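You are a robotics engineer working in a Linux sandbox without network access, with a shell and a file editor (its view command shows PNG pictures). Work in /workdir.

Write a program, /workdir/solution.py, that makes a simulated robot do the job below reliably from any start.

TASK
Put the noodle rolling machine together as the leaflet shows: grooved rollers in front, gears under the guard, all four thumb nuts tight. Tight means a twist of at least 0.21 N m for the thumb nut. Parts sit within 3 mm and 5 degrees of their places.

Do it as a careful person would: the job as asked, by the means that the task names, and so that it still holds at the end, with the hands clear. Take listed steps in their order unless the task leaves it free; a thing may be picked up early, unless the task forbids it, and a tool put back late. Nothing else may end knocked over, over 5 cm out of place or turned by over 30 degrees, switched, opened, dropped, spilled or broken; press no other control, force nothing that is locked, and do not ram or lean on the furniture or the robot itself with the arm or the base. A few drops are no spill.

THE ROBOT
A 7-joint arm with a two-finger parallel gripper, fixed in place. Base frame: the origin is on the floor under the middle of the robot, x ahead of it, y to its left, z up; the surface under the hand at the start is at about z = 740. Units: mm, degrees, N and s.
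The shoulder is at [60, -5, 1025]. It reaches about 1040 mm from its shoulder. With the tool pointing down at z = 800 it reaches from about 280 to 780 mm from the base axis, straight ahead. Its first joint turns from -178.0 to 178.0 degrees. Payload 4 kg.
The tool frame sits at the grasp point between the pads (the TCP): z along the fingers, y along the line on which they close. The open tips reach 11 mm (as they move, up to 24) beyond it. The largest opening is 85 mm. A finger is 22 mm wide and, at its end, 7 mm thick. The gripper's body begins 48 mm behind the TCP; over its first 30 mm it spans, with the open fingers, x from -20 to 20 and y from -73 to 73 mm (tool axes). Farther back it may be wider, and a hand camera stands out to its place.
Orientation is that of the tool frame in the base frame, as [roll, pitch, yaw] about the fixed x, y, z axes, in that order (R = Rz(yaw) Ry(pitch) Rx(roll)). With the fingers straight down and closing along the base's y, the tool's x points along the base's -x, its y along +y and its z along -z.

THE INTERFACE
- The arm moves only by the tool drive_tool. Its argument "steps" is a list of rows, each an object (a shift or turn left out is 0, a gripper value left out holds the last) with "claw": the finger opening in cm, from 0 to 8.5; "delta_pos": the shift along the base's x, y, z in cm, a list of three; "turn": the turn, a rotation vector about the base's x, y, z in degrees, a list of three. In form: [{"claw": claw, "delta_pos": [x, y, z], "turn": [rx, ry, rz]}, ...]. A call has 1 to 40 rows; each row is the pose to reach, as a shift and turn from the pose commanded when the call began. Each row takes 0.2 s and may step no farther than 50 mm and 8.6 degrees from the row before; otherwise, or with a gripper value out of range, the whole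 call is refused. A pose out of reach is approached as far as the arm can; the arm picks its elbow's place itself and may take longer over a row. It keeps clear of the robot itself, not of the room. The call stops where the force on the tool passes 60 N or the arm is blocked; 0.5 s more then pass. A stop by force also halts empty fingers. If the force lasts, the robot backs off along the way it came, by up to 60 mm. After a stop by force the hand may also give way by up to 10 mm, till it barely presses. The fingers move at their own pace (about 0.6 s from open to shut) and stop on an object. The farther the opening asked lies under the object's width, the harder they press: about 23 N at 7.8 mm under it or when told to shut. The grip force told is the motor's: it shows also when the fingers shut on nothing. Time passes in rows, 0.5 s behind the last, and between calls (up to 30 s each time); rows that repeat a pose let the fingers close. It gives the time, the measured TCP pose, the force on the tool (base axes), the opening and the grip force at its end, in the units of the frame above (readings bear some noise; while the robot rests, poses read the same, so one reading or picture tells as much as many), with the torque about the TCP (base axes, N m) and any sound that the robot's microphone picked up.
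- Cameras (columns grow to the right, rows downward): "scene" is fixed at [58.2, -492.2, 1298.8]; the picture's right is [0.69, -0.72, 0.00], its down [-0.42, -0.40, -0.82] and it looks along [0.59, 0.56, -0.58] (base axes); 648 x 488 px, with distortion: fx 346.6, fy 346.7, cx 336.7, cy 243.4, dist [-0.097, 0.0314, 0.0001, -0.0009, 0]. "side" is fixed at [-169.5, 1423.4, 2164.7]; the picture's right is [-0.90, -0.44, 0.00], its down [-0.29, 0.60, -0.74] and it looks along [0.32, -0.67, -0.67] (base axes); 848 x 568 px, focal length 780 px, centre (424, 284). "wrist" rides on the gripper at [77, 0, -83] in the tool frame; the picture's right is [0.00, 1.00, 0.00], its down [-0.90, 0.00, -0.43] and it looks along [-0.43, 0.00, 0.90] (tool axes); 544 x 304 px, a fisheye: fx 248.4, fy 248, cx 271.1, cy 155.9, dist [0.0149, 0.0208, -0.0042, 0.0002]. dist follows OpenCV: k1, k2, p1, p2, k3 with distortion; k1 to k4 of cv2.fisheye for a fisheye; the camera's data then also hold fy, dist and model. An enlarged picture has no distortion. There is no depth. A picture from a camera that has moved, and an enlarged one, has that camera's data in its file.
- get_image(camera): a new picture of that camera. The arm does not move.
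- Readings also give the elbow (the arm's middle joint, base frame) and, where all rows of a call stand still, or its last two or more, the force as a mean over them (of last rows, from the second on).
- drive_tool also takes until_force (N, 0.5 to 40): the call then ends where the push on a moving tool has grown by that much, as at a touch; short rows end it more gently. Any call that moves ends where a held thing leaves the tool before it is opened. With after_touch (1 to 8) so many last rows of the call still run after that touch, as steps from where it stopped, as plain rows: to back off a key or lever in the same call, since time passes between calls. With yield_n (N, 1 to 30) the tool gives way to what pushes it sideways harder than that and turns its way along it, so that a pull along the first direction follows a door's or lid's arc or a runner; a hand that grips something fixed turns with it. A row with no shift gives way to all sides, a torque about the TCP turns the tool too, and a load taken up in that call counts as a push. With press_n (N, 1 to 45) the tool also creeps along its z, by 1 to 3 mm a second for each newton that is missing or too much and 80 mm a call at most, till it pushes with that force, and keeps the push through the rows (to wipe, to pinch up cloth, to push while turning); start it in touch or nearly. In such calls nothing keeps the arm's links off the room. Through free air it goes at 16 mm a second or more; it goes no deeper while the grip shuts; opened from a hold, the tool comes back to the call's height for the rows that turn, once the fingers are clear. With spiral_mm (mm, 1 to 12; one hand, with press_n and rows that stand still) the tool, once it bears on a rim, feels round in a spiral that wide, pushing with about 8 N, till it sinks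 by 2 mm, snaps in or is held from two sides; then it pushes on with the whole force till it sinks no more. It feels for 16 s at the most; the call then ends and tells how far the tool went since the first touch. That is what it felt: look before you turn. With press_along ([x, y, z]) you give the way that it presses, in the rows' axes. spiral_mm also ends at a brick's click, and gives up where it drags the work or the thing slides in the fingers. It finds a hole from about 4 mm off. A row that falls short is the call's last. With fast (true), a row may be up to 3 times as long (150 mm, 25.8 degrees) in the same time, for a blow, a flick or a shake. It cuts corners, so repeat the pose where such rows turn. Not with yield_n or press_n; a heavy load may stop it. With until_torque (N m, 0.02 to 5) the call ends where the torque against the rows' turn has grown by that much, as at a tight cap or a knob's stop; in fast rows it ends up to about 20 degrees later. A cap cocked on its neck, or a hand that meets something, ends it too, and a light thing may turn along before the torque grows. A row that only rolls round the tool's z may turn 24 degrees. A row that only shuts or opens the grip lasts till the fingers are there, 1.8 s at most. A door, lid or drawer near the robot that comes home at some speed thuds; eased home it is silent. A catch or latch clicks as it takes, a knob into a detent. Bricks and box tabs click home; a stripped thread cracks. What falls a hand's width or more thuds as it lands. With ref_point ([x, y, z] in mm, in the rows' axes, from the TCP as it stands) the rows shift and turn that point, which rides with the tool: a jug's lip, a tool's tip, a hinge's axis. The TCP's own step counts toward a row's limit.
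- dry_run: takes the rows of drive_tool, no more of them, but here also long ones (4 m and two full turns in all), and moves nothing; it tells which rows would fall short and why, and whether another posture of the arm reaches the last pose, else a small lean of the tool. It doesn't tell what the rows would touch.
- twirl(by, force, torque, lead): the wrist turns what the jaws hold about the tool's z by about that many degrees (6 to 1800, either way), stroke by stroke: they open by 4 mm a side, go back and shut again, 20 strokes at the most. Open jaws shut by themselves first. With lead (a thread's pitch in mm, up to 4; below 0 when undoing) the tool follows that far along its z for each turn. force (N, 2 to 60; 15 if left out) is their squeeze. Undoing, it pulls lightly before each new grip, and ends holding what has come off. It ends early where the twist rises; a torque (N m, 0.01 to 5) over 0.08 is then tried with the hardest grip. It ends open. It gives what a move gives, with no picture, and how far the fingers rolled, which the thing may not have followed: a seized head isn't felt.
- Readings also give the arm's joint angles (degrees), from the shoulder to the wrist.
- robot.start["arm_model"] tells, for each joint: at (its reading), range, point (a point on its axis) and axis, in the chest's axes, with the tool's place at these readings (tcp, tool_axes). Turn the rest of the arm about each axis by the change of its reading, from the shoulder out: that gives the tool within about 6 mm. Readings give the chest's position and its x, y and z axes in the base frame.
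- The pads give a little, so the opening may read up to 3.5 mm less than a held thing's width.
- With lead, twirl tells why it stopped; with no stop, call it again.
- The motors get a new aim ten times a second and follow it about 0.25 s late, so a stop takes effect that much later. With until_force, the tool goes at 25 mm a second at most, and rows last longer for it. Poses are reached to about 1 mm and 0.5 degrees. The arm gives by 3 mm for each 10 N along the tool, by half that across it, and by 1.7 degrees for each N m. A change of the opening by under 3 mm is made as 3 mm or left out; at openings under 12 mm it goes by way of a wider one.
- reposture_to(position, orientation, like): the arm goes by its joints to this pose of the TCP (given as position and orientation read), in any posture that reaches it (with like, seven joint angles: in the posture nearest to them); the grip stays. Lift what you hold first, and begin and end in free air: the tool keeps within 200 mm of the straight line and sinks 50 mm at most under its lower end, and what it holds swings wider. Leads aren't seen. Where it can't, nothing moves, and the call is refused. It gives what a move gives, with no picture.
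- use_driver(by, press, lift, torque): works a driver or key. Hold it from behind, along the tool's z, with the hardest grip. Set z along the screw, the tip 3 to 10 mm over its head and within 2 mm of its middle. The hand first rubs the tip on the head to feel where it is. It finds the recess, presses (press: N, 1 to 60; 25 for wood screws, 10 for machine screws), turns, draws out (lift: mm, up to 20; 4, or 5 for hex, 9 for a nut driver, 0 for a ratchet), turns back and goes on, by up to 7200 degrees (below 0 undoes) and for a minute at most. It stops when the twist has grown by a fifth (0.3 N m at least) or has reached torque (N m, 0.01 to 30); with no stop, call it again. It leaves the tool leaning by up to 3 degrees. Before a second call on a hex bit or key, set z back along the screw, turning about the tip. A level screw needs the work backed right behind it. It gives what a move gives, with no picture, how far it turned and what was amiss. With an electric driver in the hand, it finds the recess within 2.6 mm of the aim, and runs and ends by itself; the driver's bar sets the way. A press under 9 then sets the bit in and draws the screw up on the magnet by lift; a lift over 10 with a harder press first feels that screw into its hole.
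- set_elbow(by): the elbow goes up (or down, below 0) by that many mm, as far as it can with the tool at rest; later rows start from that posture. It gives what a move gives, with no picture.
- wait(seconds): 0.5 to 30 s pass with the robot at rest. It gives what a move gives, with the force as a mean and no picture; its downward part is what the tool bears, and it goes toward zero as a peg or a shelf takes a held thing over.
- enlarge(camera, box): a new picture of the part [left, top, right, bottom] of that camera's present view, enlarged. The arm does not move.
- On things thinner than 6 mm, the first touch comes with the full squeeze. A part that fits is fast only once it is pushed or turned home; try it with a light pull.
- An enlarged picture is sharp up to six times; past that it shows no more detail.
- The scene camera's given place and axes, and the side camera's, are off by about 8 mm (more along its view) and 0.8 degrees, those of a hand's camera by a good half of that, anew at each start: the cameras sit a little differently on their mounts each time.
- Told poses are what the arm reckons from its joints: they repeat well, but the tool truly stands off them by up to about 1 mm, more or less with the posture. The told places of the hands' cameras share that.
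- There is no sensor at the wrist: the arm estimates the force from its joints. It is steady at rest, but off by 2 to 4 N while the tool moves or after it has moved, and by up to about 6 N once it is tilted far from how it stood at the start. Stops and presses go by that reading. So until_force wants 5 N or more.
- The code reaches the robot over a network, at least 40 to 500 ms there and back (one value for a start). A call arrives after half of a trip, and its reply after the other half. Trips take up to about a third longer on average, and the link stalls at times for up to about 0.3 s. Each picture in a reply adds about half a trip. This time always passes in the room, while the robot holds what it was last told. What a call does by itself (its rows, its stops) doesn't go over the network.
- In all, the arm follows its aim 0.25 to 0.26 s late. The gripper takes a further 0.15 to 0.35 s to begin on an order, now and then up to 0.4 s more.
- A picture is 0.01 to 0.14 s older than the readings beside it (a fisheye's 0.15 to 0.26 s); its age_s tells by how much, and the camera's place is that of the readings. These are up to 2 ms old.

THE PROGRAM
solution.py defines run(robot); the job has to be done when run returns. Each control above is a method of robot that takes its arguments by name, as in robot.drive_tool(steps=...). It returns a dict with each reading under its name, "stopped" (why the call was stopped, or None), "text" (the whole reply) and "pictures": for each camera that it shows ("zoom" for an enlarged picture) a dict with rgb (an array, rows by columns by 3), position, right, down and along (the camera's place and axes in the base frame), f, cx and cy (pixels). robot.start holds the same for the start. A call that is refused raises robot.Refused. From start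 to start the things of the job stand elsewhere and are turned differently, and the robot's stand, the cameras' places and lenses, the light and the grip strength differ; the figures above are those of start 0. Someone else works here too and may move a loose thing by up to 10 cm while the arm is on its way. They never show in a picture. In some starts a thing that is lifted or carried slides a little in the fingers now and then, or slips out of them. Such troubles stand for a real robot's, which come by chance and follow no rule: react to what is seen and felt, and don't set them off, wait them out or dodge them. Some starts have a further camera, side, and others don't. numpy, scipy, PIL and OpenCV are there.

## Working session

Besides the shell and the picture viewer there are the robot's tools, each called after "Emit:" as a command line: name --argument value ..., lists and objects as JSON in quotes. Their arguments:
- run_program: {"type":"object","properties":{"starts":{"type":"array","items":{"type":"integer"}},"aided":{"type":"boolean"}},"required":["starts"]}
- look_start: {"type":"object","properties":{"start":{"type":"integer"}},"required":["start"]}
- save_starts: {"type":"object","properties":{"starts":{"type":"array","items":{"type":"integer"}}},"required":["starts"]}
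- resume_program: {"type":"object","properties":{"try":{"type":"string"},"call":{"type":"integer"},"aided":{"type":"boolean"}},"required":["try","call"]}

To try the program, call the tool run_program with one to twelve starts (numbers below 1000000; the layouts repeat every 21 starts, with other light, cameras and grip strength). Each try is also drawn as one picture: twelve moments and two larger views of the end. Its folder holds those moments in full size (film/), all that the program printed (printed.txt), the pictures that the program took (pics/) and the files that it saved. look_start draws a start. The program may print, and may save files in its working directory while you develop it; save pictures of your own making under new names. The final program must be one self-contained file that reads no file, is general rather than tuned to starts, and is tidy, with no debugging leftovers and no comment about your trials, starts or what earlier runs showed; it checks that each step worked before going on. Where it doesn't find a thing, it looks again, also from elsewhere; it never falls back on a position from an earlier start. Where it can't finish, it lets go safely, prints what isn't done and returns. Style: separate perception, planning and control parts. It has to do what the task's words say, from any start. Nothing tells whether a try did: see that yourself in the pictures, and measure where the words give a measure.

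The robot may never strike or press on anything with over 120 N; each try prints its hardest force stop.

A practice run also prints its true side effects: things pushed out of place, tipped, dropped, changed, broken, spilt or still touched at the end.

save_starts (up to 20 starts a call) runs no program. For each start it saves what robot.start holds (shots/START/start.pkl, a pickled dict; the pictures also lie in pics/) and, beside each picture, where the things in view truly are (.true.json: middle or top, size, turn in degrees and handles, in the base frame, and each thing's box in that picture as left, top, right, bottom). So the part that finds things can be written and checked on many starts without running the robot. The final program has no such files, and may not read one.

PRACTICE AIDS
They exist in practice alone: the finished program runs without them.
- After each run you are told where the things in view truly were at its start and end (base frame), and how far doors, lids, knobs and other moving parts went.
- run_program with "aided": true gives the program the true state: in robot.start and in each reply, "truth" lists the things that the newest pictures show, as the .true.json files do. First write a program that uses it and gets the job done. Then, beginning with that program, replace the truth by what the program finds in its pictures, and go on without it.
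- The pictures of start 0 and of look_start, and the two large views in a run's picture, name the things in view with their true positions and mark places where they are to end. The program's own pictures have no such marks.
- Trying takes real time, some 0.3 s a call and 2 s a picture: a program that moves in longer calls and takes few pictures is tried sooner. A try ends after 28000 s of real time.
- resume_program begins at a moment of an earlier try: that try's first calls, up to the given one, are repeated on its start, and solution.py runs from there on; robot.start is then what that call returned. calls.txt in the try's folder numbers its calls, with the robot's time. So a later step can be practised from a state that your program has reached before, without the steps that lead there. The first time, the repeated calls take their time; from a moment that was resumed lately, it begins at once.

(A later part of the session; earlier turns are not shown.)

```bash
cd /workdir; cat src/a_geometry.py src/b_shapes.py
```

```text
"""Assembles the noodle rolling machine as its leaflet shows.

The file has five parts: geometry, the shapes of the things, perception, planning and control.
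Lengths are in mm, angles in degrees, poses are 4 x 4 matrices in the robot's base frame.
"""
import dataclasses
import functools
import itertools
from dataclasses import dataclass

import cv2
import numpy as np
from scipy.optimize import least_squares
from scipy.spatial.transform import Rotation

# ======================================================================================
# Geometry
# ======================================================================================

X, Y, Z = np.eye(3)


def unit(v):
    v = np.asarray(v, float)
    return v / np.maximum(np.linalg.norm(v, axis=-1, keepdims=True), 1e-12)


def shift(x=0.0, y=0.0, z=0.0):
    pose = np.eye(4)
    pose[:3, 3] = x, y, z
    return pose


def turn(axis, degrees):
    pose = np.eye(4)
    pose[:3, :3] = Rotation.from_rotvec(np.asarray(axis, float) * degrees, degrees=True).as_matrix()
    return pose


def frame(origin, x, y, z):
    pose = shift(*origin)
    pose[:3, :3] = np.column_stack([x, y, z])
    return pose


def inverse(pose):
    back = np.eye(4)
    back[:3, :3], back[:3, 3] = pose[:3, :3].T, -pose[:3, 3] @ pose[:3, :3]
    return back


def apply(pose, points):
    return np.asarray(points, float) @ pose[:3, :3].T + pose[:3, 3]


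def place_of(pose):
    return pose[:3, 3].copy()


def moved(pose, by):
    return shift(*by) @ pose


def twist(six):
    """The pose for a shift (mm) and a rotation vector (degrees)."""
    return shift(*six[:3]) @ turn(six[3:], 1.0)


def untwist(pose):
    return np.r_[pose[:3, 3], Rotation.from_matrix(pose[:3, :3]).as_rotvec(degrees=True)]


def gap(a, b):
    """Distance and angle between two poses."""
    six = untwist(inverse(a) @ b)
    return np.linalg.norm(six[:3]), np.linalg.norm(six[3:])


def bearing(v):
    return np.degrees(np.arctan2(v[1], v[0]))


def heading(degrees):
    return turn(Z, degrees)[:3, 0]


def wrap(degrees):
    return (degrees + 180.0) % 360.0 - 180.0


def angle_between(a, b):
    return np.degrees(np.arccos(np.clip(unit(a) @ unit(b), -1.0, 1.0)))


def spaced(low, high, step):
    """Middles of equal pieces of a range, each about a step long."""
    count = max(1, int((high - low) / step + 0.63))
    return low + (np.arange(count) + 0.5) * (high - low) / count


def spanning(low, high, step):
    """Values from one end of a range to the other, a step apart at most."""
    return np.linspace(low, high, int(np.ceil(abs(high - low) / step)) + 1)


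def edge_rows(points, tangent, first, second, rounding, side=0.0):
    """Edge samples: core point, tangent, both face normals, rounding, and side for a rod's flank."""
    columns = [np.broadcast_to(c, points.shape) for c in (points, tangent, first, second)]
    return np.hstack(columns + [np.tile([rounding, side], (len(points), 1))])


class Box:
    """A block between the given ranges, with rounded edges."""

    def __init__(self, x, y, z, rounding=0.0, colour=None, drawn=True):
        limits = np.sort(np.array([x, y, z], float), axis=1)
        self.middle, self.half = limits.mean(1), (limits[:, 1] - limits[:, 0]) / 2
        self.rounding, self.colour, self.drawn = rounding, colour, drawn
        normals = np.vstack([np.eye(3), -np.eye(3)])
        self.planes = np.column_stack([normals, normals @ self.middle + np.tile(self.half, 2)])

    def edges(self, step):
        rows, axes, core = [], np.eye(3), self.half - self.rounding
        for k, s, t in itertools.product(range(3), (-1, 1), (-1, 1)):
            i, j = (k + 1) % 3, (k + 2) % 3
            run = spaced(-core[k], core[k], step)[:, None] * axes[k]
            points = self.middle + run + s * core[i] * axes[i] + t * core[j] * axes[j]
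            rows.append(edge_rows(points, axes[k], s * axes[i], t * axes[j], self.rounding))
        return np.vstack(rows)

    def skin(self, step):
        rows = []
        for k, s in itertools.product(range(3), (-1, 1)):
            runs = [[s * h] if i == k else spaced(-h, h, step) for i, h in enumerate(self.half)]
            points = self.middle + np.array(list(itertools.product(*runs)))
            rows.append(np.hstack([points, np.tile(s * np.eye(3)[k], (len(points), 1))]))
        return np.vstack(rows)

    def wire(self, step):
        runs = ([spanning(-h, h, step) if i == k else (-h, h) for i, h in enumerate(self.half)] for k in range(3))
        return self.middle + np.unique([point for run in runs for point in itertools.product(*run)], axis=0)


class Rod:
    """A cylinder along axis 0, 1 or 2 through a point, over a range of that axis."""

    def __init__(self, axis, through, span, radius, rounding=0.0, colour=None, drawn=True):
        self.axis, self.u, self.v = np.roll(np.eye(3), -axis, axis=0)
        self.foot = np.asarray(through, float) * (1 - self.axis)
        self.span, self.radius, self.rounding = sorted(span), radius, rounding
        self.colour, self.drawn = colour, drawn
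        normals = np.vstack([self.spokes(12), self.axis, -self.axis])
        reach = np.r_[np.full(12, 0.97 * radius), self.span[1], -self.span[0]]
        self.planes = np.column_stack([normals, normals @ self.foot + reach])

    def spokes(self, count):
        angles = np.arange(count)[:, None] * 2 * np.pi / count
        return np.cos(angles) * self.u + np.sin(angles) * self.v

    def rim(self, level, radius, facing, outward, step):
        spokes = self.spokes(max(12, int(2 * np.pi * self.radius / step / 4 + 0.37) * 4))
        points = self.foot + level * self.axis + radius * spokes
        return edge_rows(points, np.cross(self.axis, spokes), facing * self.axis, outward * spokes, self.rounding)

    def edges(self, step):
        r, (low, high) = self.rounding, self.span
        core = self.foot + spaced(low + r, high - r, step)[:, None] * self.axis
        flanks = [edge_rows(core, self.axis, 0, 0, self.radius, side) for side in (-1, 1)]
        return np.vstack(flanks + [self.rim(low + r, self.radius - r, -1, 1, step),
                                   self.rim(high - r, self.radius - r, 1, 1, step)])

    def skin(self, step):
        spokes = self.spokes(max(8, int(2 * np.pi * self.radius / step)))
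        rows = [np.hstack([self.foot + level * self.axis + self.radius * spokes, spokes])
                for level in spaced(*self.span, step)]
        for (level, facing), radius in itertools.product(zip(self.span, (-1, 1)), spaced(0, self.radius, step)):
            spokes = self.spokes(max(3, int(2 * np.pi * radius / step)))
            points = self.foot + level * self.axis + radius * spokes
            rows.append(np.hstack([points, np.tile(facing * self.axis, (len(points), 1))]))
        return np.vstack(rows)

    def wire(self, step):
        ring = self.foot + self.radius * self.spokes(max(2, int(np.pi * self.radius / step / 2)) * 4)
        return np.vstack([ring + level * self.axis for level in spanning(*self.span, 1.5 * step)])


def bore(axis, mouth, facing, radius, step=1.5):
    """Edge samples of the mouth of a round hole."""
    return Rod(axis, mouth, (0, 1), radius).rim(mouth[axis], radius, facing, -1, step)


class Shape:
    """A rigid thing made of boxes and rods, with samples of its edges and of its skin."""

    def __init__(self, solids, marks=(), step=3.0, colour=None):
        self.solids = solids
        self.planes = np.stack([s.planes[np.arange(14) % len(s.planes)] for s in solids])
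        edges, skin, self.colours = list(marks), [], []
        owners = [-1] * sum(len(rows) for rows in marks)
        for index, solid in enumerate(solids):
            others = np.arange(len(solids)) != index
            rows = solid.skin(2 * step)
            rows = rows[self.distance(rows[:, :3], others) > 0.05]
            skin.append(rows)
            self.colours += [solid.colour or colour] * len(rows)
            if solid.drawn:
                rows = solid.edges(step)
                corner = rows[:, :3] + rows[:, 12:13] * (rows[:, 6:9] + rows[:, 9:12])
                edges.append(rows[(self.distance(corner, others) > 0.3) | (rows[:, 13] != 0)])
                owners += [index] * len(edges[-1])
        self.owners = np.array(owners)
        self.edges = np.vstack(edges) if edges else np.zeros((0, 14))
        self.skin, self.colours = np.vstack(skin), np.array(self.colours)
        self.wire, self.sketch = (np.vstack([solid.wire(k * step) for solid in solids]) for k in (2, 8))
        self.low, self.high = self.wire.min(0), self.wire.max(0)
        self.middle, self.radius = (self.low + self.high) / 2, np.linalg.norm(self.high - self.low) / 2

    def distance(self, points, which=slice(None)):
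        """How far points lie outside the shape (at least); negative inside."""
        planes = self.planes[which]
        return (planes[..., :3] @ points.T - planes[..., 3:]).max(1).min(0, initial=np.inf)

    def nearest(self, points, enough):
        """The least distance of the points, up to what is enough."""
        near = ((points > self.low - enough) & (points < self.high + enough)).all(1)
        return self.distance(points[near]).min(initial=enough)

    def hides(self, eye, points, margin, owners=-1):
        """Which points the shape, grown by a margin, hides from the eye; a point's own solid doesn't count."""
        normals, reach = self.planes[..., :3], self.planes[..., 3:] + margin
        inside = reach - normals @ points.T
        rate = normals @ (eye - points).T
        cut = inside / np.where(np.abs(rate) < 1e-9, 1e-9, rate)
        enter = np.where(rate <= -1e-9, cut, 0.0).max(1, initial=0.0)
        leave = np.where(rate > -1e-9, cut, 1.0).min(1, initial=1.0)
        return ((enter < leave) & (np.arange(len(self.planes))[:, None] != owners)).any(0)

    def outline(self, eye):
        """Edge points that the eye sees, their tangents, which are silhouettes, and their rows."""
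        core, tangent, first, second = (self.edges[:, k:k + 3] for k in (0, 3, 6, 9))
        rounding, side = self.edges[:, 12], self.edges[:, 13]
        sight = eye - core
        sees_first, sees_second = (sight * first).sum(1) > rounding, (sight * second).sum(1) > rounding
        across, outward = unit(np.cross(tangent, sight)), unit(first + second)
        across *= np.where(side != 0, side, np.sign((across * outward).sum(1)))[:, None]
        crease = sees_first & sees_second
        points = core + rounding[:, None] * np.where(crease[:, None], outward, across)
        rows = np.flatnonzero(sees_first | sees_second | (side != 0))
        rows = rows[~self.hides(eye, points[rows] + 0.3 * unit(sight[rows]), -0.1, self.owners[rows])]
        return points[rows], tangent[rows], ~crease[rows], rows


def clearance(shape, pose, others, enough):
    """The room between a posed shape and the other (shape, pose) pairs, up to what is enough."""
    for other, there in others:
        between = inverse(there) @ pose
        middle = apply(between, shape.middle)
        if np.linalg.norm(middle - np.clip(middle, other.low, other.high)) < shape.radius + enough:
            enough = other.nearest(apply(between, shape.wire), enough)
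            enough = shape.nearest(apply(inverse(between), other.wire), enough)
    return enough


# ======================================================================================
# The shapes of the things, and their places in the machine
# ======================================================================================
# The machine's frame lies on the base plate between the studs: x to the back, y to the left.

BENCH_HEIGHT = 740.0
PLATE = 14.0
STUD_X, STUD_Y, STUD_TOP = 66.0, 79.0, 122.5
POST_X, POST_TOP = 78.0, 27.5
SLOT_X, FRAME_TOP, BAR_TOP = 30.0, 94.0, 106.0
LOWER_AXLE, UPPER_AXLE = 33.0, 65.0
SHAFT_SHOULDER, SHAFT_END = 97.0, 127.0
SIGNS = (-1, 1)


def base_shape():
    solids = [Box((-87.3, 97.4), (-131.6, 107.8), (-PLATE, 0), 1.5),
              Box((POST_X - 6.7, POST_X + 6.7), (-6.7, 6.7), (0, POST_TOP), 1.0, "steel"),
              Box((-60.5, 60.5), (-130, -126.5), (0, 6), drawn=False)]
    for s in SIGNS:
        solids.append(Box((s * 57.2, s * 60.5), (-126.5, -96.7), (0, 6), drawn=False))
        solids += [Rod(2, (s * STUD_X, t * STUD_Y, 0), (0, STUD_TOP), 3.9, 1.0, "steel") for t in SIGNS]
    for screw, ear in ((120, (107.8, 130)), (-144.1, (-154, -131.6))):
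        solids += [Box((-71.9, -48.1), ear, (-PLATE, -9.5), 0.5),
                   Rod(2, (-60, screw, 0), (-9.5, -7), 4.3, 0.5, "steel")]
    return Shape(solids, colour="red")


def frame_shape():
    wall = (-9, 9)
    solids = [Box((-15, 15), (-78, 78), (0, 7)), Box(wall, (-78, 78), (7, 27))]
    solids += [Box(wall, tooth, (27, FRAME_TOP)) for tooth in ((-78, -36.8), (-23.2, 23.2), (36.8, 78))]
    return Shape(solids, [bore(2, (0, s * STUD_X, FRAME_TOP), 1, 4.7) for s in SIGNS], colour="pale")


def bar_shape():
    return Shape([Box((-8.9, 8.9), (-78, 78), (0, 12))],
                 [bore(2, (0, s * STUD_X, 12), 1, 4.9) for s in SIGNS], 2.0, "red")


def block_shape():
    flanges = [Box((s * 9.7, s * 12.4), (-11, 11), (0, 22), 0.9) for s in SIGNS]
    return Shape(flanges + [Box((-9.7, 9.7), (-5.8, 5.8), (0, 21.9), 0.3)], (), 1.2, "brass")


def nut_shape():
    return Shape([Rod(2, (0, 0, 0), (4, 14.7), 14.7, 0.7), Rod(2, (0, 0, 0), (0, 4), 9, drawn=False)],
                 [bore(2, (0, 0, 14.0), 1, 4.2, 0.8)], 1.5, "dark")


def roller_shape(colour, driven=False):
    spans = [((-63, 63), 16, colour), ((-SHAFT_SHOULDER, -63), 6, "steel"), ((63, 95.8), 6, "steel"),
             ((95.8, 105), 16.7, "dark")] + driven * [((-SHAFT_END, -SHAFT_SHOULDER), 4.9, "steel")]
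    return Shape([Rod(0, (0, 0, 0), span, radius, 0.5, paint) for span, radius, paint in spans], (), 2.5)


def guard_shape():
    solids = [Box((0.4, 4.3), (-56, 56), (0, 92), 0.8), Box((4.3, 14), (-56, 56), (0, 3.9), 0.8),
              Box((-14.5, 0.4), (-56, 56), (88, 92), 0.8)]
    return Shape(solids + [Box((-14.5, 0.4), (s * 52, s * 56), (0, 88), 0.8) for s in SIGNS], colour="green")


def feed_table_shape():
    solids = [Box((-60, 60), (-26.5, 26.5), (46, 50), 0.8), Box((-30, 30), (-15.5, 15.5), (0, 46), 0.8, "dark")]
    return Shape(solids + [Box((s * 58, s * 60), (-26.5, 26.5), (50, 62), 0.8) for s in SIGNS], (), 2.5, "grey")


def wheel_shape():
    solids = [Rod(0, (0, 0, 0), (-8, 8), 42, 0.7), Rod(0, (0, 0, 0), (8, 14), 12, 0.7),
              Rod(0, (0, 0, 0), (-10, -8), 12, drawn=False), Rod(0, (0, 0, 26), (-36, -8), 6.9, 2.0, "dark")]
    return Shape(solids, [bore(0, (14, 0, 0), 1, 5.6), bore(0, (8, 0, 0), 1, 34.3, 3.0)], 2.0, "red")


def rack_shape():
    solids = [Box((s * 74, s * 84), (-124, 124), (0, 18)) for s in SIGNS]
    solids += [Box((-74, 74), (s * 114, s * 122), (0, 8)) for s in SIGNS]
    for s, t, y in itertools.product(SIGNS, SIGNS, (-93, -31, 31, 93)):
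        solids.append(Box((s * 74, s * 84), (y + t * 7.5, y + t * 12.5), (18, 30), drawn=False))
    return Shape(solids, step=4.0, colour="pale")


def wheel_stand_shape():
    walls = [Box((s * 9.5, s * 13.5), (-28, 28), (4, 20)) for s in SIGNS]
    return Shape([Box((-27, 27), (-35, 35), (0, 4))] + walls, step=2.0, colour="pale")


def leaflet_shape():
    """The board, upright in its own frame, and the room that its prop takes behind it."""
    return Shape([Box((0, 3), (-210, 210), (0, 297), colour="pale"),
                  Box((3, 170), (-208, 208), (20, 295), colour="steel", drawn=False)], step=8.0)


def tip_reach(opening):
    """How far the finger tips stand beyond the TCP at an opening."""
    return np.sqrt(57.5 ** 2 - (opening / 2 - 5.7) ** 2) - 33.2


@functools.lru_cache(maxsize=None)
def hand_shape(opening):
    """The gripper's fingers and palm in the tool frame."""
    pad, tip = opening / 2, tip_reach(opening)
    solids = [Box((-20, 20), (-42, 42), (-85, -56), drawn=False),
              Rod(2, (0, 0, 0), (-140, -78), 38.5, drawn=False)]
    knuckle = np.array([58 + 0.05 * opening, -63 - 0.28 * opening])
    for s in SIGNS:
        steps = [(11, 0, 7.3, 37.5, 0), (8, 7, 14, 38, 5), (8, 7, 18, 40, 18), (10, 5, 24, 45, 30),
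                 (15, 1, 31, 57, 39)]
        solids += [Box((-wide, wide), (s * (pad + inner), s * (pad + outer)), (tip - far, tip - near), drawn=False)
                   for wide, inner, outer, far, near in steps]
        for part in (0.35, 0.7, 1.0):
            y, z = (1 - part) * np.array([pad + 25, tip - 51]) + part * knuckle
            inner = (1 - part) * pad + part * 8
            solids.append(Box((-20, 20), (s * inner, s * (y + 6)), (z - 12, z + 5), drawn=False))
    return Shape(solids, step=4.0)


def wrist_shape():
    """What rides behind the gripper: the wrist, the camera and the other attachments."""
    boxes = [((62, 104), (-16, 16), (-118, -76)), ((30, 80), (-10, 10), (-135, -100)),
             ((30, 82), (-47, 47), (-190, -140)), ((-60, -35), (-16, 16), (-138, -90))]
    return Shape([Rod(2, (0, 0, 0), (-355, -140), 48, drawn=False)] + [Box(*box, drawn=False) for box in boxes], step=7.0)


@functools.lru_cache(maxsize=None)
def block_of_room(x, y, z):
    return Shape([Box(x, y, z, drawn=False)], step=200.0)


BASE, WRIST = base_shape(), wrist_shape()
BENCH = block_of_room((-1500, 1500), (-1500, 1500), (-100, 0))
ROBOT_STAND = (block_of_room((-200, 130), (-75, 75), (0, 1110)), np.eye(4))
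WALL = block_of_room((0, 500), (-1500, 1500), (-100, 1500))


def resting(shape, tilt=np.eye(4), lift=0.0):
    """The pose of a tilted shape that rests on the bench, its middle over the origin."""
    middle = apply(tilt, shape.middle)
    return shift(-middle[0], -middle[1], lift - apply(tilt, shape.wire)[:, 2].min()) @ tilt


@dataclass(eq=False)
class Kind:
    """A sort of thing: how it looks, how it may lie, and how well that fixes its pose."""
    name: str
    count: int
    shape: Shape
    colour: str
    period: float
    usual: list
    fallen: list = ()
    play: tuple = (3, 3, 0.1, 0.05, 0.05, 4)
    telltale: Shape = None


def kind_of(name, count, shape, colour, period, falls=(), **more):
    return Kind(name, count, shape, colour, period, [resting(shape)], [resting(shape, tilt) for tilt in falls], **more)


def roller_kind(name, count, colour, driven=False):
    shape = roller_shape(colour, driven)
    spigot = Shape([Rod(0, (0, 0, 0), (-SHAFT_END, -SHAFT_SHOULDER - 5), 4.9, 0.5)], step=1.0) if driven else None
    return Kind(name, count, shape, colour, 360, [resting(shape, lift=7.3)], [resting(shape)],
                (3, 3, 0.15, 0.01, 0.1, 2), spigot)


def wheel_kind():
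    shape = wheel_shape()
    rests = [resting(shape, turn(X, roll)) for roll in range(0, 360, 30)] + [resting(shape, turn(Y, -66))]
    flat = [resting(shape, turn(Y, 79) @ turn(X, roll)) for roll in range(0, 360, 45)]
    return Kind("hand wheel", 1, shape, "red", 360, rests, flat, (3, 3, 1.2, 12, 2, 6))


FRAME = kind_of("side frame", 2, frame_shape(), "pale", 180, [turn(Y, 93.7), turn(Y, -93.7)])
BAR = kind_of("clamp bar", 2, bar_shape(), "red", 180, [turn(Y, 90)])
BLOCK = kind_of("bearing block", 4, block_shape(), "brass", 180, [turn(X, 90), turn(Y, 90)], play=(2, 2, 0.1, 0.05, 0.05, 6))
NUT = kind_of("thumb nut", 4, nut_shape(), "dark", 1, [turn(X, 180)], play=(2, 2, 0.1, 0.05, 0.05, 0.01))
GUARD = kind_of("gear guard", 1, guard_shape(), "green", 360, [turn(Y, 96.3), turn(Y, -90)])
FEED_TABLE = kind_of("feed table", 1, feed_table_shape(), "grey", 180, [turn(X, 180), turn(X, 76.5), turn(X, -76.5)])
GROOVED, SMOOTH = roller_kind("grooved roller", 2, "brass"), roller_kind("smooth roller", 1, "grey")
DRIVE, WHEEL = roller_kind("drive roller", 1, "grey", True), wheel_kind()
RACK = kind_of("roller rack", 1, rack_shape(), "pale", 180)
STAND = kind_of("wheel stand", 1, wheel_stand_shape(), "pale", 180)
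LEAFLET = leaflet_shape()
PARTS = [GUARD, WHEEL, BAR, FRAME, GROOVED, DRIVE, SMOOTH, FEED_TABLE, BLOCK, NUT]


@dataclass(eq=False)
class Thing:
    kind: Kind
    pose: np.ndarray
    fitted: bool = False

    @property
    def body(self):
        return self.kind.shape, self.pose

    @property
    def middle(self):
        return apply(self.pose, self.kind.shape.middle)
```

```bash
cd /workdir; cat src/c_vision.py src/d_finding.py
```

```text
# ======================================================================================
# Perception: pictures, fitting shapes to them, and finding things
# ======================================================================================

BENCH_COLOUR = np.array([186.0, 158.0, 112.0])


def rise(value, low, high):
    return np.clip((value - low) / (high - low), 0.0, 1.0)


def nearest_pixel(image, pixels, *layer):
    columns = np.clip(np.rint(pixels[..., 0]), 0, image.shape[1] - 1).astype(int)
    rows = np.clip(np.rint(pixels[..., 1]), 0, image.shape[0] - 1).astype(int)
    return image[(rows, columns) + layer]


class View:
    """A picture without distortion, its camera's pose, and the shapes that stand before the lens."""

    def __init__(self, rgb, focal, centre, pose, screens=(), gain=1.0):
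        self.rgb, self.focal, self.centre, self.pose = rgb, focal, np.array(centre, float), pose
        self.screens, self.gain = list(screens), gain
        self.size = np.array(rgb.shape[1::-1])
        self.tone = cv2.GaussianBlur(np.sqrt(255.0 * rgb.astype(np.float32)), (0, 0), 0.8)
        self.cache = {}

    @property
    def eye(self):
        return self.pose[:3, 3]

    def project(self, points):
        local = apply(inverse(self.pose), points)
        return local[..., :2] / np.maximum(local[..., 2:], 1.0) * self.focal + self.centre

    def contains(self, pixels, border=3):
        return ((pixels >= border) & (pixels < self.size - border)).all(-1)

    def grain(self, point):
        """The size of a pixel at a point."""
        return max(apply(inverse(self.pose), point)[2], 20.0) / self.focal

    def shrunk(self, factor):
        if factor <= 1:
            return self
        if factor not in self.cache:
            rgb = cv2.resize(self.rgb, None, fx=1 / factor, fy=1 / factor, interpolation=cv2.INTER_AREA)
            self.cache[factor] = View(rgb, self.focal / factor, (self.centre + 0.5) / factor - 0.5, self.pose)
        small = self.cache[factor]
        small.pose, small.screens, small.gain = self.pose, self.screens, self.gain
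        return small

    def shows(self, points, others=()):
        """Which points are in the picture and not behind the hand or one of the other things."""
        seen = self.contains(self.project(points))
        for shape, pose in self.screens + list(others):
            if not seen.any():
                break
            local, eye = apply(inverse(pose), points[seen]), apply(inverse(pose), self.eye)
            to_middle = shape.middle - eye
            if to_middle @ to_middle - (unit(local - eye) @ to_middle).max() ** 2 < (shape.radius + 2) ** 2:
                seen[seen] = ~shape.hides(eye, local, 0.8)
        return seen

    def vacant(self, others):
        """1 for the pixels that neither the hand nor one of the known things takes up."""
        mask = np.ones(self.rgb.shape[:2], np.uint8)
        for shape, pose in self.screens + list(others):
            for solid in shape.solids:
                corners = apply(pose, solid.wire(1000 if isinstance(solid, Box) else solid.radius / 2))
                if apply(inverse(self.pose), corners)[:, 2].min() > 2:
                    cv2.fillConvexPoly(mask, cv2.convexHull(np.rint(self.project(corners)).astype(np.int32)), 0)
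        mask[[0, -1]] = mask[:, [0, -1]] = 0
        return mask

    def paint(self, name):
        """How well each pixel matches a named colour, from 0 to 1."""
        if "red" not in self.cache:
            red, green, blue = cv2.split(cv2.GaussianBlur(self.rgb, (0, 0), 0.7).astype(np.float32)
                                         * np.float32(self.gain) + 6)
            warm, yellow = np.log(red / green), np.log(green / blue)
            light = (red + green + blue) / (BENCH_COLOUR.sum() + 18)
            tint, redness = yellow + 0.5 * np.abs(warm), warm - 0.6 * yellow
            plain = rise(tint, 0.37, 0.31)
            self.cache.update(
                red=rise(redness, 0.10, 0.25), green=rise(warm, -0.05, -0.2),
                brass=rise(yellow, 0.42, 0.58) * rise(redness, 0.1, 0.0) * rise(warm, -0.15, -0.05),
                pale=plain * rise(light, 0.45, 0.65), grey=rise(tint, 0.30, 0.20) * rise(light, 0.5, 0.7),
                dark=np.maximum(plain * rise(light, 0.95, 0.7), rise(light, 0.42, 0.3) * rise(np.abs(warm), 0.5, 0.35)),
                wood=rise(np.hypot(warm - 0.15, 0.7 * (yellow - 0.34)), 0.1, 0.06) * rise(light, 0.3, 0.4))
        return self.cache[name]

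    def contours(self):
        """How strong an edge runs through or next to each pixel, for eight directions of its normal."""
        if "contours" not in self.cache:
            dx, dy = (cv2.Sobel(self.tone, cv2.CV_32F, *order, scale=0.25) for order in ((1, 0), (0, 1)))
            layers = []
            for angle in np.arange(8) * np.pi / 8:
                across = np.linalg.norm(dx * np.cos(angle) + dy * np.sin(angle), axis=2)
                along = np.linalg.norm(dy * np.cos(angle) - dx * np.sin(angle), axis=2)
                strength = np.maximum(across - along, 0).astype(np.float32) ** 2
                layers.append(cv2.blur(cv2.dilate(strength / (strength + 100), np.ones((3, 3))), (3, 3)))
            self.cache["contours"] = np.stack(layers, 2)
        return self.cache["contours"]


class Tracing:
    """The edges of a posed shape in one view: where they should lie, and the contrast across them."""

    def __init__(self, shape, pose, view, others, reach):
        points, tangents, self.silhouette, _ = shape.outline(apply(inverse(pose), view.eye))
        points, tangents = apply(pose, points), tangents @ pose[:3, :3].T
        seen = view.shows(points, others)
        self.view, self.points, self.silhouette = view, points[seen], self.silhouette[seen]
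        self.pixels = view.project(self.points)
        along = unit(view.project(self.points + 0.1 * tangents[seen]) - self.pixels)
        self.normals = along[:, ::-1] * [-1, 1]
        self.weights = np.where(self.silhouette, 1.0, 0.4)
        self.offsets = np.arange(-reach, reach + 0.1, 0.5)
        self.contrast = np.zeros((0, len(self.offsets)))
        if seen.any():
            steps = np.arange(-reach - 0.5, reach + 0.6, 0.5)[None, :, None] * self.normals[:, None]
            lines = [(self.pixels[:, None] + steps + side * along[:, None]).astype(np.float32) for side in (-1.5, 0, 1.5)]
            profile = sum(cv2.remap(view.tone, line, None, cv2.INTER_CUBIC, borderMode=cv2.BORDER_REPLICATE)
                          for line in lines) / 3
            self.contrast = np.linalg.norm(profile[:, 2:] - profile[:, :-2], axis=2)

    def slopes(self, pivot):
        """How far each edge moves across itself for each of the six motions of a pivot frame."""
        motions = [pivot @ twist(0.01 * row) @ inverse(pivot) for row in np.eye(6)]
        return np.column_stack([((self.view.project(apply(m, self.points)) - self.pixels) * self.normals).sum(1)
                                for m in motions]) / 0.01

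    def matches(self):
        """The offset and the trust of the picture's edge that goes with each sample."""
        before, peak, after = self.contrast[:, :-2], self.contrast[:, 1:-1], self.contrast[:, 2:]
        offsets, reach = self.offsets[1:-1], self.offsets[-1]
        merit = np.sqrt(peak) * ((peak >= before) & (peak > after) & (peak > 2.5))
        best = np.arange(len(peak)), (merit * np.exp(-1.1 * (offsets / reach) ** 2)).argmax(1)
        fine = offsets + 0.25 * (before - after) / np.minimum(before - 2 * peak + after, -1e-6)
        return np.where(merit[best] > 0, fine[best], 0.0), np.minimum(merit[best] ** 2 / 10, 1.0)


def rough_fit(shape, pose, views, pivot, spread, others=()):
    """Searches the whole spread of poses for the one that lays the most edges on edges."""
    random = np.random.default_rng(0)
    for _ in range(2):
        sway = 2.2 * (np.max(spread[:3]) + 0.7 * np.radians(np.max(spread[3:])) * shape.radius)
        middle = apply(pose, shape.middle)
        small = [view.shrunk(int(np.clip(sway / view.grain(middle) / 22 + 0.7, 1, 4))) for view in views]
        reach = int(np.clip(max(sway / view.grain(middle) for view in small), 6, 40))
        tracings = [Tracing(shape, pose, view, others, reach) for view in small]
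        thin = slice(None, None, 1 + sum(len(t.points) for t in tracings) // 500)
        slopes = np.vstack([t.slopes(pivot) for t in tracings])[thin]
        if len(slopes) < 10:
            return pose
        power = np.vstack([t.contrast for t in tracings])[thin].astype(np.float32) ** 2
        power = power / (power + 50) * np.concatenate([t.weights for t in tracings])[thin, None]
        best = np.zeros((1, 6))
        for level in range(4):
            width = max(1, int(reach / 2 ** (level + 1)))
            eased = cv2.blur(cv2.dilate(power, np.ones((1, width | 1))), ((width + 1) | 1, 1))
            tried = np.vstack([best, best[random.integers(len(best), size=1200)]
                               + random.normal(size=(1200, 6)) * spread * 0.45 ** level])
            columns = np.clip(np.rint(2 * (tried @ slopes.T + reach)), 0, 4 * reach).astype(int)
            merit = eased[np.arange(len(slopes)), columns].mean(1) - 0.004 * ((tried / spread) ** 2).sum(1)
            best = tried[np.argsort(-merit)[:10]]
        pose = pivot @ twist(best[0]) @ inverse(pivot) @ pose
        spread = 0.3 * spread
    return pose


def weigh(tracing, reach):
    offsets, trust = tracing.matches()
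    weights = trust * tracing.weights / (1 + (4 * offsets / reach) ** 2)
    return offsets, weights * min(1.0, 150 / max(len(offsets), 1)) / 0.5 ** 2


def fine_fit(bodies, views, pivot, spread, others=(), change=np.zeros(6), reaches=(5, 4, 3, 2.5, 2.5)):
    """The motion that best lays the edges of some (shape, pose) pairs, moved as one, on the pictures' edges.

    They move about the pivot frame, by about the spread (three shifts, three turns).
    """
    stiffness = np.array(spread, float) ** -2
    for reach in reaches:
        normal, right = np.diag(stiffness), -change * stiffness
        posed = [(shape, pivot @ twist(change) @ inverse(pivot) @ pose) for shape, pose in bodies]
        for view, (k, body) in itertools.product(views, enumerate(posed)):
            tracing = Tracing(*body, view, list(others) + posed[:k] + posed[k + 1:], reach)
            slopes, (offsets, weights) = tracing.slopes(pivot), weigh(tracing, reach)
            normal, right = normal + (slopes.T * weights) @ slopes, right + slopes.T @ (weights * offsets)
        change = untwist(twist(np.linalg.solve(normal, right)) @ twist(change))
    return pivot @ twist(change) @ inverse(pivot)


def fit(shape, pose, views, pivot, spread, others=()):
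    """The pose, within about the spread of a guess, that best explains the pictures' edges."""
    rough = rough_fit(shape, pose, views, pivot, np.array(spread, float), others)
    change = untwist(inverse(pivot) @ rough @ inverse(pose) @ pivot)
    return fine_fit([(shape, pose)], views, pivot, spread, others, change) @ pose


def skin_in_sight(shape, pose, eye, count):
    """About so many skin points that face the eye and have a colour of their own, and those colours."""
    eye = apply(inverse(pose), eye)
    facing = (unit(eye - shape.skin[:, :3]) * shape.skin[:, 3:]).sum(1)
    chance = np.random.default_rng(0).random(len(facing))
    rows = np.flatnonzero((facing > chance) & (shape.colours != "steel"))
    rows = rows[::1 + len(rows) // (2 * count)]
    rows = rows[~shape.hides(eye, shape.skin[rows, :3] + 0.5 * shape.skin[rows, 3:], 0.0)]
    return apply(pose, shape.skin[rows, :3]), shape.colours[rows]


def edge_support(shape, pose, view, others):
    """For each sample of the silhouette, how well an edge of the picture lies on it."""
    tracing = Tracing(shape, pose, view, others, 3)
    offsets, trust = tracing.matches()
    return (np.minimum(2 * trust, 1) * rise(np.abs(offsets), 1.8, 0.8))[tracing.silhouette]


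def agreement(shape, pose, views, others=()):
    """How well a posed shape explains the pictures, from 0 to 1, by its edges and by its colours."""
    edges, colours = [], []
    for view in views:
        view = view.shrunk(int(np.clip(0.45 / view.grain(apply(pose, shape.middle)), 1, 4)))
        edges += list(edge_support(shape, pose, view, others))
        points, names = skin_in_sight(shape, pose, view.eye, 150)
        seen = view.shows(points, others)
        colours += [nearest_pixel(view.paint(name), pixel) for name, pixel in zip(names[seen], view.project(points[seen]))]
    if len(edges) < 15 or len(colours) < 5:
        return 0.0
    return float(np.mean(edges) * min(1.0, np.mean(colours) / 0.7))


def coarse(shape, view, point):
    """The view, made as coarse as a search for the shape allows."""
    return view.shrunk(int(np.clip(max(shape.radius / 45, 0.8) / view.grain(point) + 0.5, 1, 5)))


@functools.lru_cache(maxsize=None)
def aspect(shape, colour, eye):
    """A few skin points of a colour, and a few silhouette points with their tangents, as an eye sees them."""
    skin, names = skin_in_sight(shape, np.eye(4), np.array(eye), 40)
    points, tangents, silhouette, _ = shape.outline(np.array(eye))
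    rows = np.flatnonzero(silhouette)[::1 + silhouette.sum() // 80]
    return skin[names == colour], points[rows], tangents[rows]


def sweep(shape, colour, rests, view, spots, vacant):
    """Tries each resting pose at each spot on the bench; gives (merit, pose) for the likeliest ones."""
    paint, contours = view.paint(colour) * vacant, view.contours() * vacant[..., None]
    to_camera, found = inverse(view.pose), []
    cells = np.unique(np.floor(spots[:, :2] / 80), axis=0, return_inverse=True)[1].ravel()

    def lookup(points, steps):
        x, y, z = (points[:, k].astype(np.float32) + steps[:, k, None] for k in range(3))
        scale = view.focal / np.maximum(z, 1)
        columns, rows = (np.clip(u * scale + (middle + 0.5), 0, size - 1).astype(np.int32)
                         for u, middle, size in zip((x, y), view.centre.tolist(), view.size.tolist()))
        return rows, columns

    for cell in range(cells.max() + 1):
        places = spots[cells == cell]
        anchor = places.mean(0)
        steps = ((places - anchor) @ to_camera[:3, :3].T).astype(np.float32)
        for rest in rests:
            local = to_camera @ moved(rest, anchor)
            skin, points, tangents = aspect(shape, colour, tuple(np.round(-local[:3, 3] @ local[:3, :3] / 50) * 50))
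            pixels = lookup(apply(local, skin), steps)
            inside = paint[pixels].sum(1) / np.maximum(vacant[pixels].sum(1), 0.6 * len(skin) + 1)
            likely = np.flatnonzero(inside > 0.55)
            if len(likely):
                points, tangents = apply(local, points), tangents @ local[:3, :3].T
                along = tangents[:, :2] - points[:, :2] * tangents[:, 2:] / points[:, 2:]
                layers = np.rint(np.arctan2(along[:, 0], -along[:, 1]) / (np.pi / 8)).astype(int) % 8
                pixels = lookup(points, steps[likely])
                edges = contours[pixels + (layers,)].sum(1) / np.maximum(vacant[pixels].sum(1), 0.75 * len(points))
                merit = 0.5 * inside[likely] + edges
                found.append((merit.max(), moved(rest, places[likely[merit.argmax()]])))
    return sorted(found, key=lambda item: -item[0])


def camera_pose(picture):
    pose = frame(picture["position"], picture["right"], picture["down"], picture["along"])
    pose[:3, :3] = Rotation.from_matrix(pose[:3, :3]).as_matrix()
    return pose


def fixed_view(picture):
    """The view of one of the cameras in the room."""
    matrix = np.array([[picture["f"], 0, picture["cx"]], [0, picture["f"], picture["cy"]], [0, 0, 1]])
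    rgb = cv2.undistort(picture["rgb"], matrix, np.array(picture.get("dist", np.zeros(5)), float))
    return View(rgb, picture["f"], (picture["cx"], picture["cy"]), camera_pose(picture))


def grid(pose, x, y, step):
    """Points of a level grid in a frame, at the height of that frame."""
    flat = np.mgrid[x[0]:x[1]:step, y[0]:y[1]:step].reshape(2, -1).T
    return apply(pose, np.column_stack([flat, np.zeros(len(flat))]))


def find_base(view):
    """The machine's frame as a far view shows it, or None."""
    spots = grid(shift(z=BENCH_HEIGHT), (-300, 1000), (-900, 900), 7)
    pixels = view.project(spots + PLATE * Z)
    red = cv2.erode(view.paint("red"), np.ones((9, 9)))
    spots = spots[(nearest_pixel(red, pixels) > 0.5) & view.shows(spots)]
    if not len(spots):
        return None
    rests, small = [turn(Z, yaw) @ shift(z=PLATE) for yaw in range(-90, 90, 5)], coarse(BASE, view, spots.mean(0))
    found = sweep(BASE, "red", rests, small, spots, small.vacant(()))
    if found:
        pose = fit(BASE, found[0][1], [view], found[0][1], (6, 6, 6, 0.7, 0.7, 3))
        if agreement(BASE, pose, [view]) > 0.55:
            return pose
    return None


def bench_gain(views, machine):
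    """The gain for each colour that gives the bench round the base its standard colour."""
    spots = grid(machine @ shift(z=-PLATE), (-200, 150), (-260, 260), 6)
    colours = [nearest_pixel(view.rgb, view.project(spots[view.shows(spots, [(BASE, machine)])])) for view in views]
    return BENCH_COLOUR / np.median(np.vstack(colours), axis=0)


def calibrate(views, machine, spread):
    """The machine's frame and the correction of the hand camera's pose that make views of the base agree."""
    sightings = []
    for view in views:
        seen = fit(BASE, machine, [view], machine, (spread, spread, spread, 0.6, 0.6, 1.0))
        seen = fine_fit([(BASE, seen)], [view], seen, (3, 3, 3, 0.6, 0.6, 0.6)) @ seen
        if agreement(BASE, seen, [view]) > 0.5:
            tracing = Tracing(BASE, seen, view, (), 2.5)
            slopes, weights = tracing.slopes(seen), weigh(tracing, 2.5)[1]
            doubt = np.linalg.inv((slopes.T * weights) @ slopes) + np.diag([0.15, 0.15, 0.15, 0.05, 0.05, 0.05]) ** 2
            sightings.append((view.pose, seen, np.linalg.cholesky(np.linalg.inv(doubt)).T))

    def mismatch(change):
        pose, correction = machine @ twist(change[:6]), twist(change[6:])
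        errors = [root @ untwist(inverse(seen) @ camera @ inverse(correction) @ inverse(camera) @ pose)
                  for camera, seen, root in sightings]
        return np.concatenate(errors + [change[6:] / [8, 8, 8, 1, 1, 1], pose[:2, 2] / 0.002,
                                        [(pose[2, 3] - BENCH_HEIGHT - PLATE) / 1.0]])

    if len(sightings) < 4:
        return None
    solution = least_squares(mismatch, np.zeros(12), loss="soft_l1", f_scale=1.5)
    print('calib', len(sightings), len(views), np.round(solution.x, 2), 'rms', np.sqrt(np.mean(solution.fun ** 2)).round(2))  # DEV
    return machine @ twist(solution.x[:6]), twist(solution.x[6:])


def bench_limits(views, machine):
    """The ranges of x and y, in the machine's frame, that the bench top spans."""
    xs, ys = np.arange(-400, 600, 5), np.arange(-900, 900, 5)
    spots = grid(machine @ shift(z=-PLATE), (-400, 600), (-900, 900), 5)
    wood = sum(nearest_pixel(view.paint("wood"), view.project(spots)) * view.contains(view.project(spots)) for view in views)
    wood = cv2.morphologyEx((wood.reshape(len(xs), -1) > 0.7).astype(np.uint8), cv2.MORPH_OPEN, np.ones((3, 3)))
    _, labels, stats, _ = cv2.connectedComponentsWithStats(wood)
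    top = labels == 1 + stats[1:, cv2.CC_STAT_AREA].argmax()
    return xs[top.sum(1) > 25][[0, -1]], ys[top.sum(0) > 20][[0, -1]]


def find_leaflet(views, machine):
    """The pose of the leaflet's board, which leans behind the base."""
    lean = turn(Y, 29)
    rim = np.vstack([np.linspace((0, -1, 0), (0, 1, 0), 24)] + [np.linspace((0, s, 0), (0, s, 1), 12) for s in SIGNS])
    inner, outer = (apply(lean, rim * [0, 210 - inset, 100] + [0, 0, inset]) for inset in (5, -5))
    spots = grid(machine @ shift(z=-PLATE), (120, 280), (-120, 120), 3)
    best = (-np.inf, None)
    for yaw in range(-8, 9):
        rest, merit = frame((0, 0, 0), *(machine @ turn(Z, yaw))[:3, :3].T), 0
        for view, (points, colour) in itertools.product(views, ((inner, "pale"), (outer, "wood"))):
            pixels = view.project(spots[:, None] + apply(rest, points))
            merit = merit + ((nearest_pixel(view.paint(colour), pixels) - 0.5) * view.contains(pixels)).sum(1)
        best = max(best, (merit.max(), moved(rest, spots[merit.argmax()])), key=lambda item: item[0])
    return fit(LEAFLET, best[1] @ lean, views, best[1], (4, 4, 0.7, 0.1, 1, 1))


def level_frame(pose):
    """The upright frame at a pose's origin that is turned as the pose is."""
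    return shift(*place_of(pose)) @ turn(Z, bearing(pose[:3, 0]))


def sightings(kind, pose, views, others):
    """The three views at most that show most of a thing."""
    shares = [view.shows(skin_in_sight(kind.shape, pose, view.eye, 40)[0], others).mean() for view in views]
    return [views[k] for k in np.argsort(shares)[::-1][:3] if shares[k] > max(0.3, 0.6 * max(shares))]


def likeness(kind, pose, views, others):
    """The agreement of a thing with the views, with extra weight on what tells it from its like."""
    merit = agreement(kind.shape, pose, views, others)
    if kind.telltale is not None:
        support = np.concatenate([edge_support(kind.telltale, pose, view, others) for view in views])
        merit *= 0.6 + 0.4 * (support.mean() if len(support) > 10 else 0.5)
    return merit


def refit(kind, pose, views, others, play=1.0):
    """The refined pose of a resting thing, and its likeness."""
    pose = fit(kind.shape, pose, views, level_frame(pose), play * np.array(kind.play), others)
    return pose, likeness(kind, pose, views, others)


def search(kind, rests, views, area, others, count):
    """Up to so many things of a kind, found in an area (a level frame and its ranges of x and y)."""
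    shape, guesses = kind.shape, []
    for view in views:
        view = coarse(shape, view, place_of(area[0]))
        grain, vacant = view.grain(place_of(area[0])), view.vacant(others)
        spots = grid(*area, 2 * grain)
        mask = cv2.morphologyEx((view.paint(kind.colour) > 0.5) * vacant, cv2.MORPH_OPEN, np.ones((3, 3)))
        reach = 2 * int((75 if kind is RACK else 0.15 * shape.radius + 4) / grain) + 1
        pixels = view.project(spots + Z * apply(rests[0], shape.middle)[2] * 1.5)
        spots = spots[(nearest_pixel(cv2.dilate(mask, np.ones((reach, reach))), pixels) > 0) & view.contains(pixels)]
        turned = [turn(Z, yaw) @ rest for yaw in spaced(0, kind.period, np.degrees(4.5 * grain / shape.radius)) for rest in rests]
        if len(spots):
            guesses += sweep(shape, kind.colour, turned, view, spots, vacant)
    tried, found = [], []
    for merit, pose in sorted(guesses, key=lambda item: -item[0]):
        if merit < 0.75 or len(tried) >= 2 * count + 5:
            break
        if all(shape.distance(apply(inverse(old) @ pose, shape.sketch)).max() > 0.1 * shape.radius + 2 for old in tried):
            tried.append(pose)
            seen_in = sightings(kind, pose, views, others)
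            if seen_in:
                found.append(refit(kind, pose, seen_in, others))
    things = []
    for pose, merit in sorted(found, key=lambda item: -item[1]):
        crowded = kind not in (RACK, STAND) and clearance(shape, pose, list(others) + [thing.body for thing in things], 0.0) < -4
        apart = all(np.linalg.norm(thing.middle - apply(pose, shape.middle)) > 15 for thing in things)
        DEBUG.append((kind.name, merit, len(things) < count, crowded or not apart, pose))  # DEV
        if merit > 0.45 and apart and not crowded and len(things) < count:
            things.append(Thing(kind, pose))
    return things
DEBUG = []  # DEV


class Scene:
    """What is known of the bench: the machine, the fixtures and the parts."""

    def __init__(self, machine):
        self.machine, self.parts, self.holders = machine, [], []
        self.limits = np.array([[-300, 340], [-650, 650]])
        self.leaflet, self.unseen = None, [((140, 400), (-350, 300), (0, 290)), ((-300, 400), (-700, 700), (0, 100))]

    @property
    def bench(self):
        return level_frame(self.machine) @ shift(z=-PLATE)

    def bodies(self, *without):
        """Everything that stands on the bench, as (shape, pose) pairs."""
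        things = [thing.body for thing in self.parts + self.holders if thing not in without]
        return [(BASE, self.machine)] + [(LEAFLET, self.leaflet)] * (self.leaflet is not None) + things

    def obstacles(self, *without):
        """Everything that the hand must keep clear of, but for the bench top."""
        room = [(WALL, self.bench @ shift(self.limits[0, 1])), ROBOT_STAND]
        return self.bodies(*without) + room + [(block_of_room(*box), self.machine) for box in self.unseen]

    def surroundings(self, *without):
        return self.obstacles(*without) + [(BENCH, self.bench)]

    def assembly(self, *without):
        return [(BASE, self.machine)] + [part.body for part in self.parts if part.fitted and part not in without]

    def loose(self, kind=None):
        return [part for part in self.parts if not part.fitted and kind in (None, part.kind)]

    def missing(self, kind):
        return kind.count - sum(thing.kind is kind for thing in self.parts + self.holders)

    def chart(self, views):
        """Finds the bench's edges and the leaflet in views from above."""
        self.limits, self.leaflet = np.array(bench_limits(views, self.machine)), find_leaflet(views, self.machine)
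        self.unseen = []

    def find_missing(self, views, area=None, fallen=False):
        """Searches the views for all things that have no known place."""
        area = area or (self.bench, *self.limits)
        for kind in PARTS[:7] + [RACK, STAND] + PARTS[7:]:
            if self.missing(kind):
                rests = kind.usual + list(kind.fallen) * fallen
                found = search(kind, rests, views, area, self.bodies(), self.missing(kind))
                (self.parts if kind in PARTS else self.holders).extend(found)

    def local_correction(self, view, near, hidden_by):
        """The small motion that takes the assembly to where a close view shows it."""
        pivot = shift(*near) @ turn(Z, bearing(self.machine[:3, 0]))
        coarse_view = view.shrunk(int(np.clip(0.25 / view.grain(near) + 0.5, 1, 3)))
        return fine_fit(self.assembly(), [coarse_view], pivot, (0.6, 0.6, 0.3, 0.03, 0.03, 0.12), hidden_by,
                        reaches=(8, 6, 4, 3, 2.5))
```

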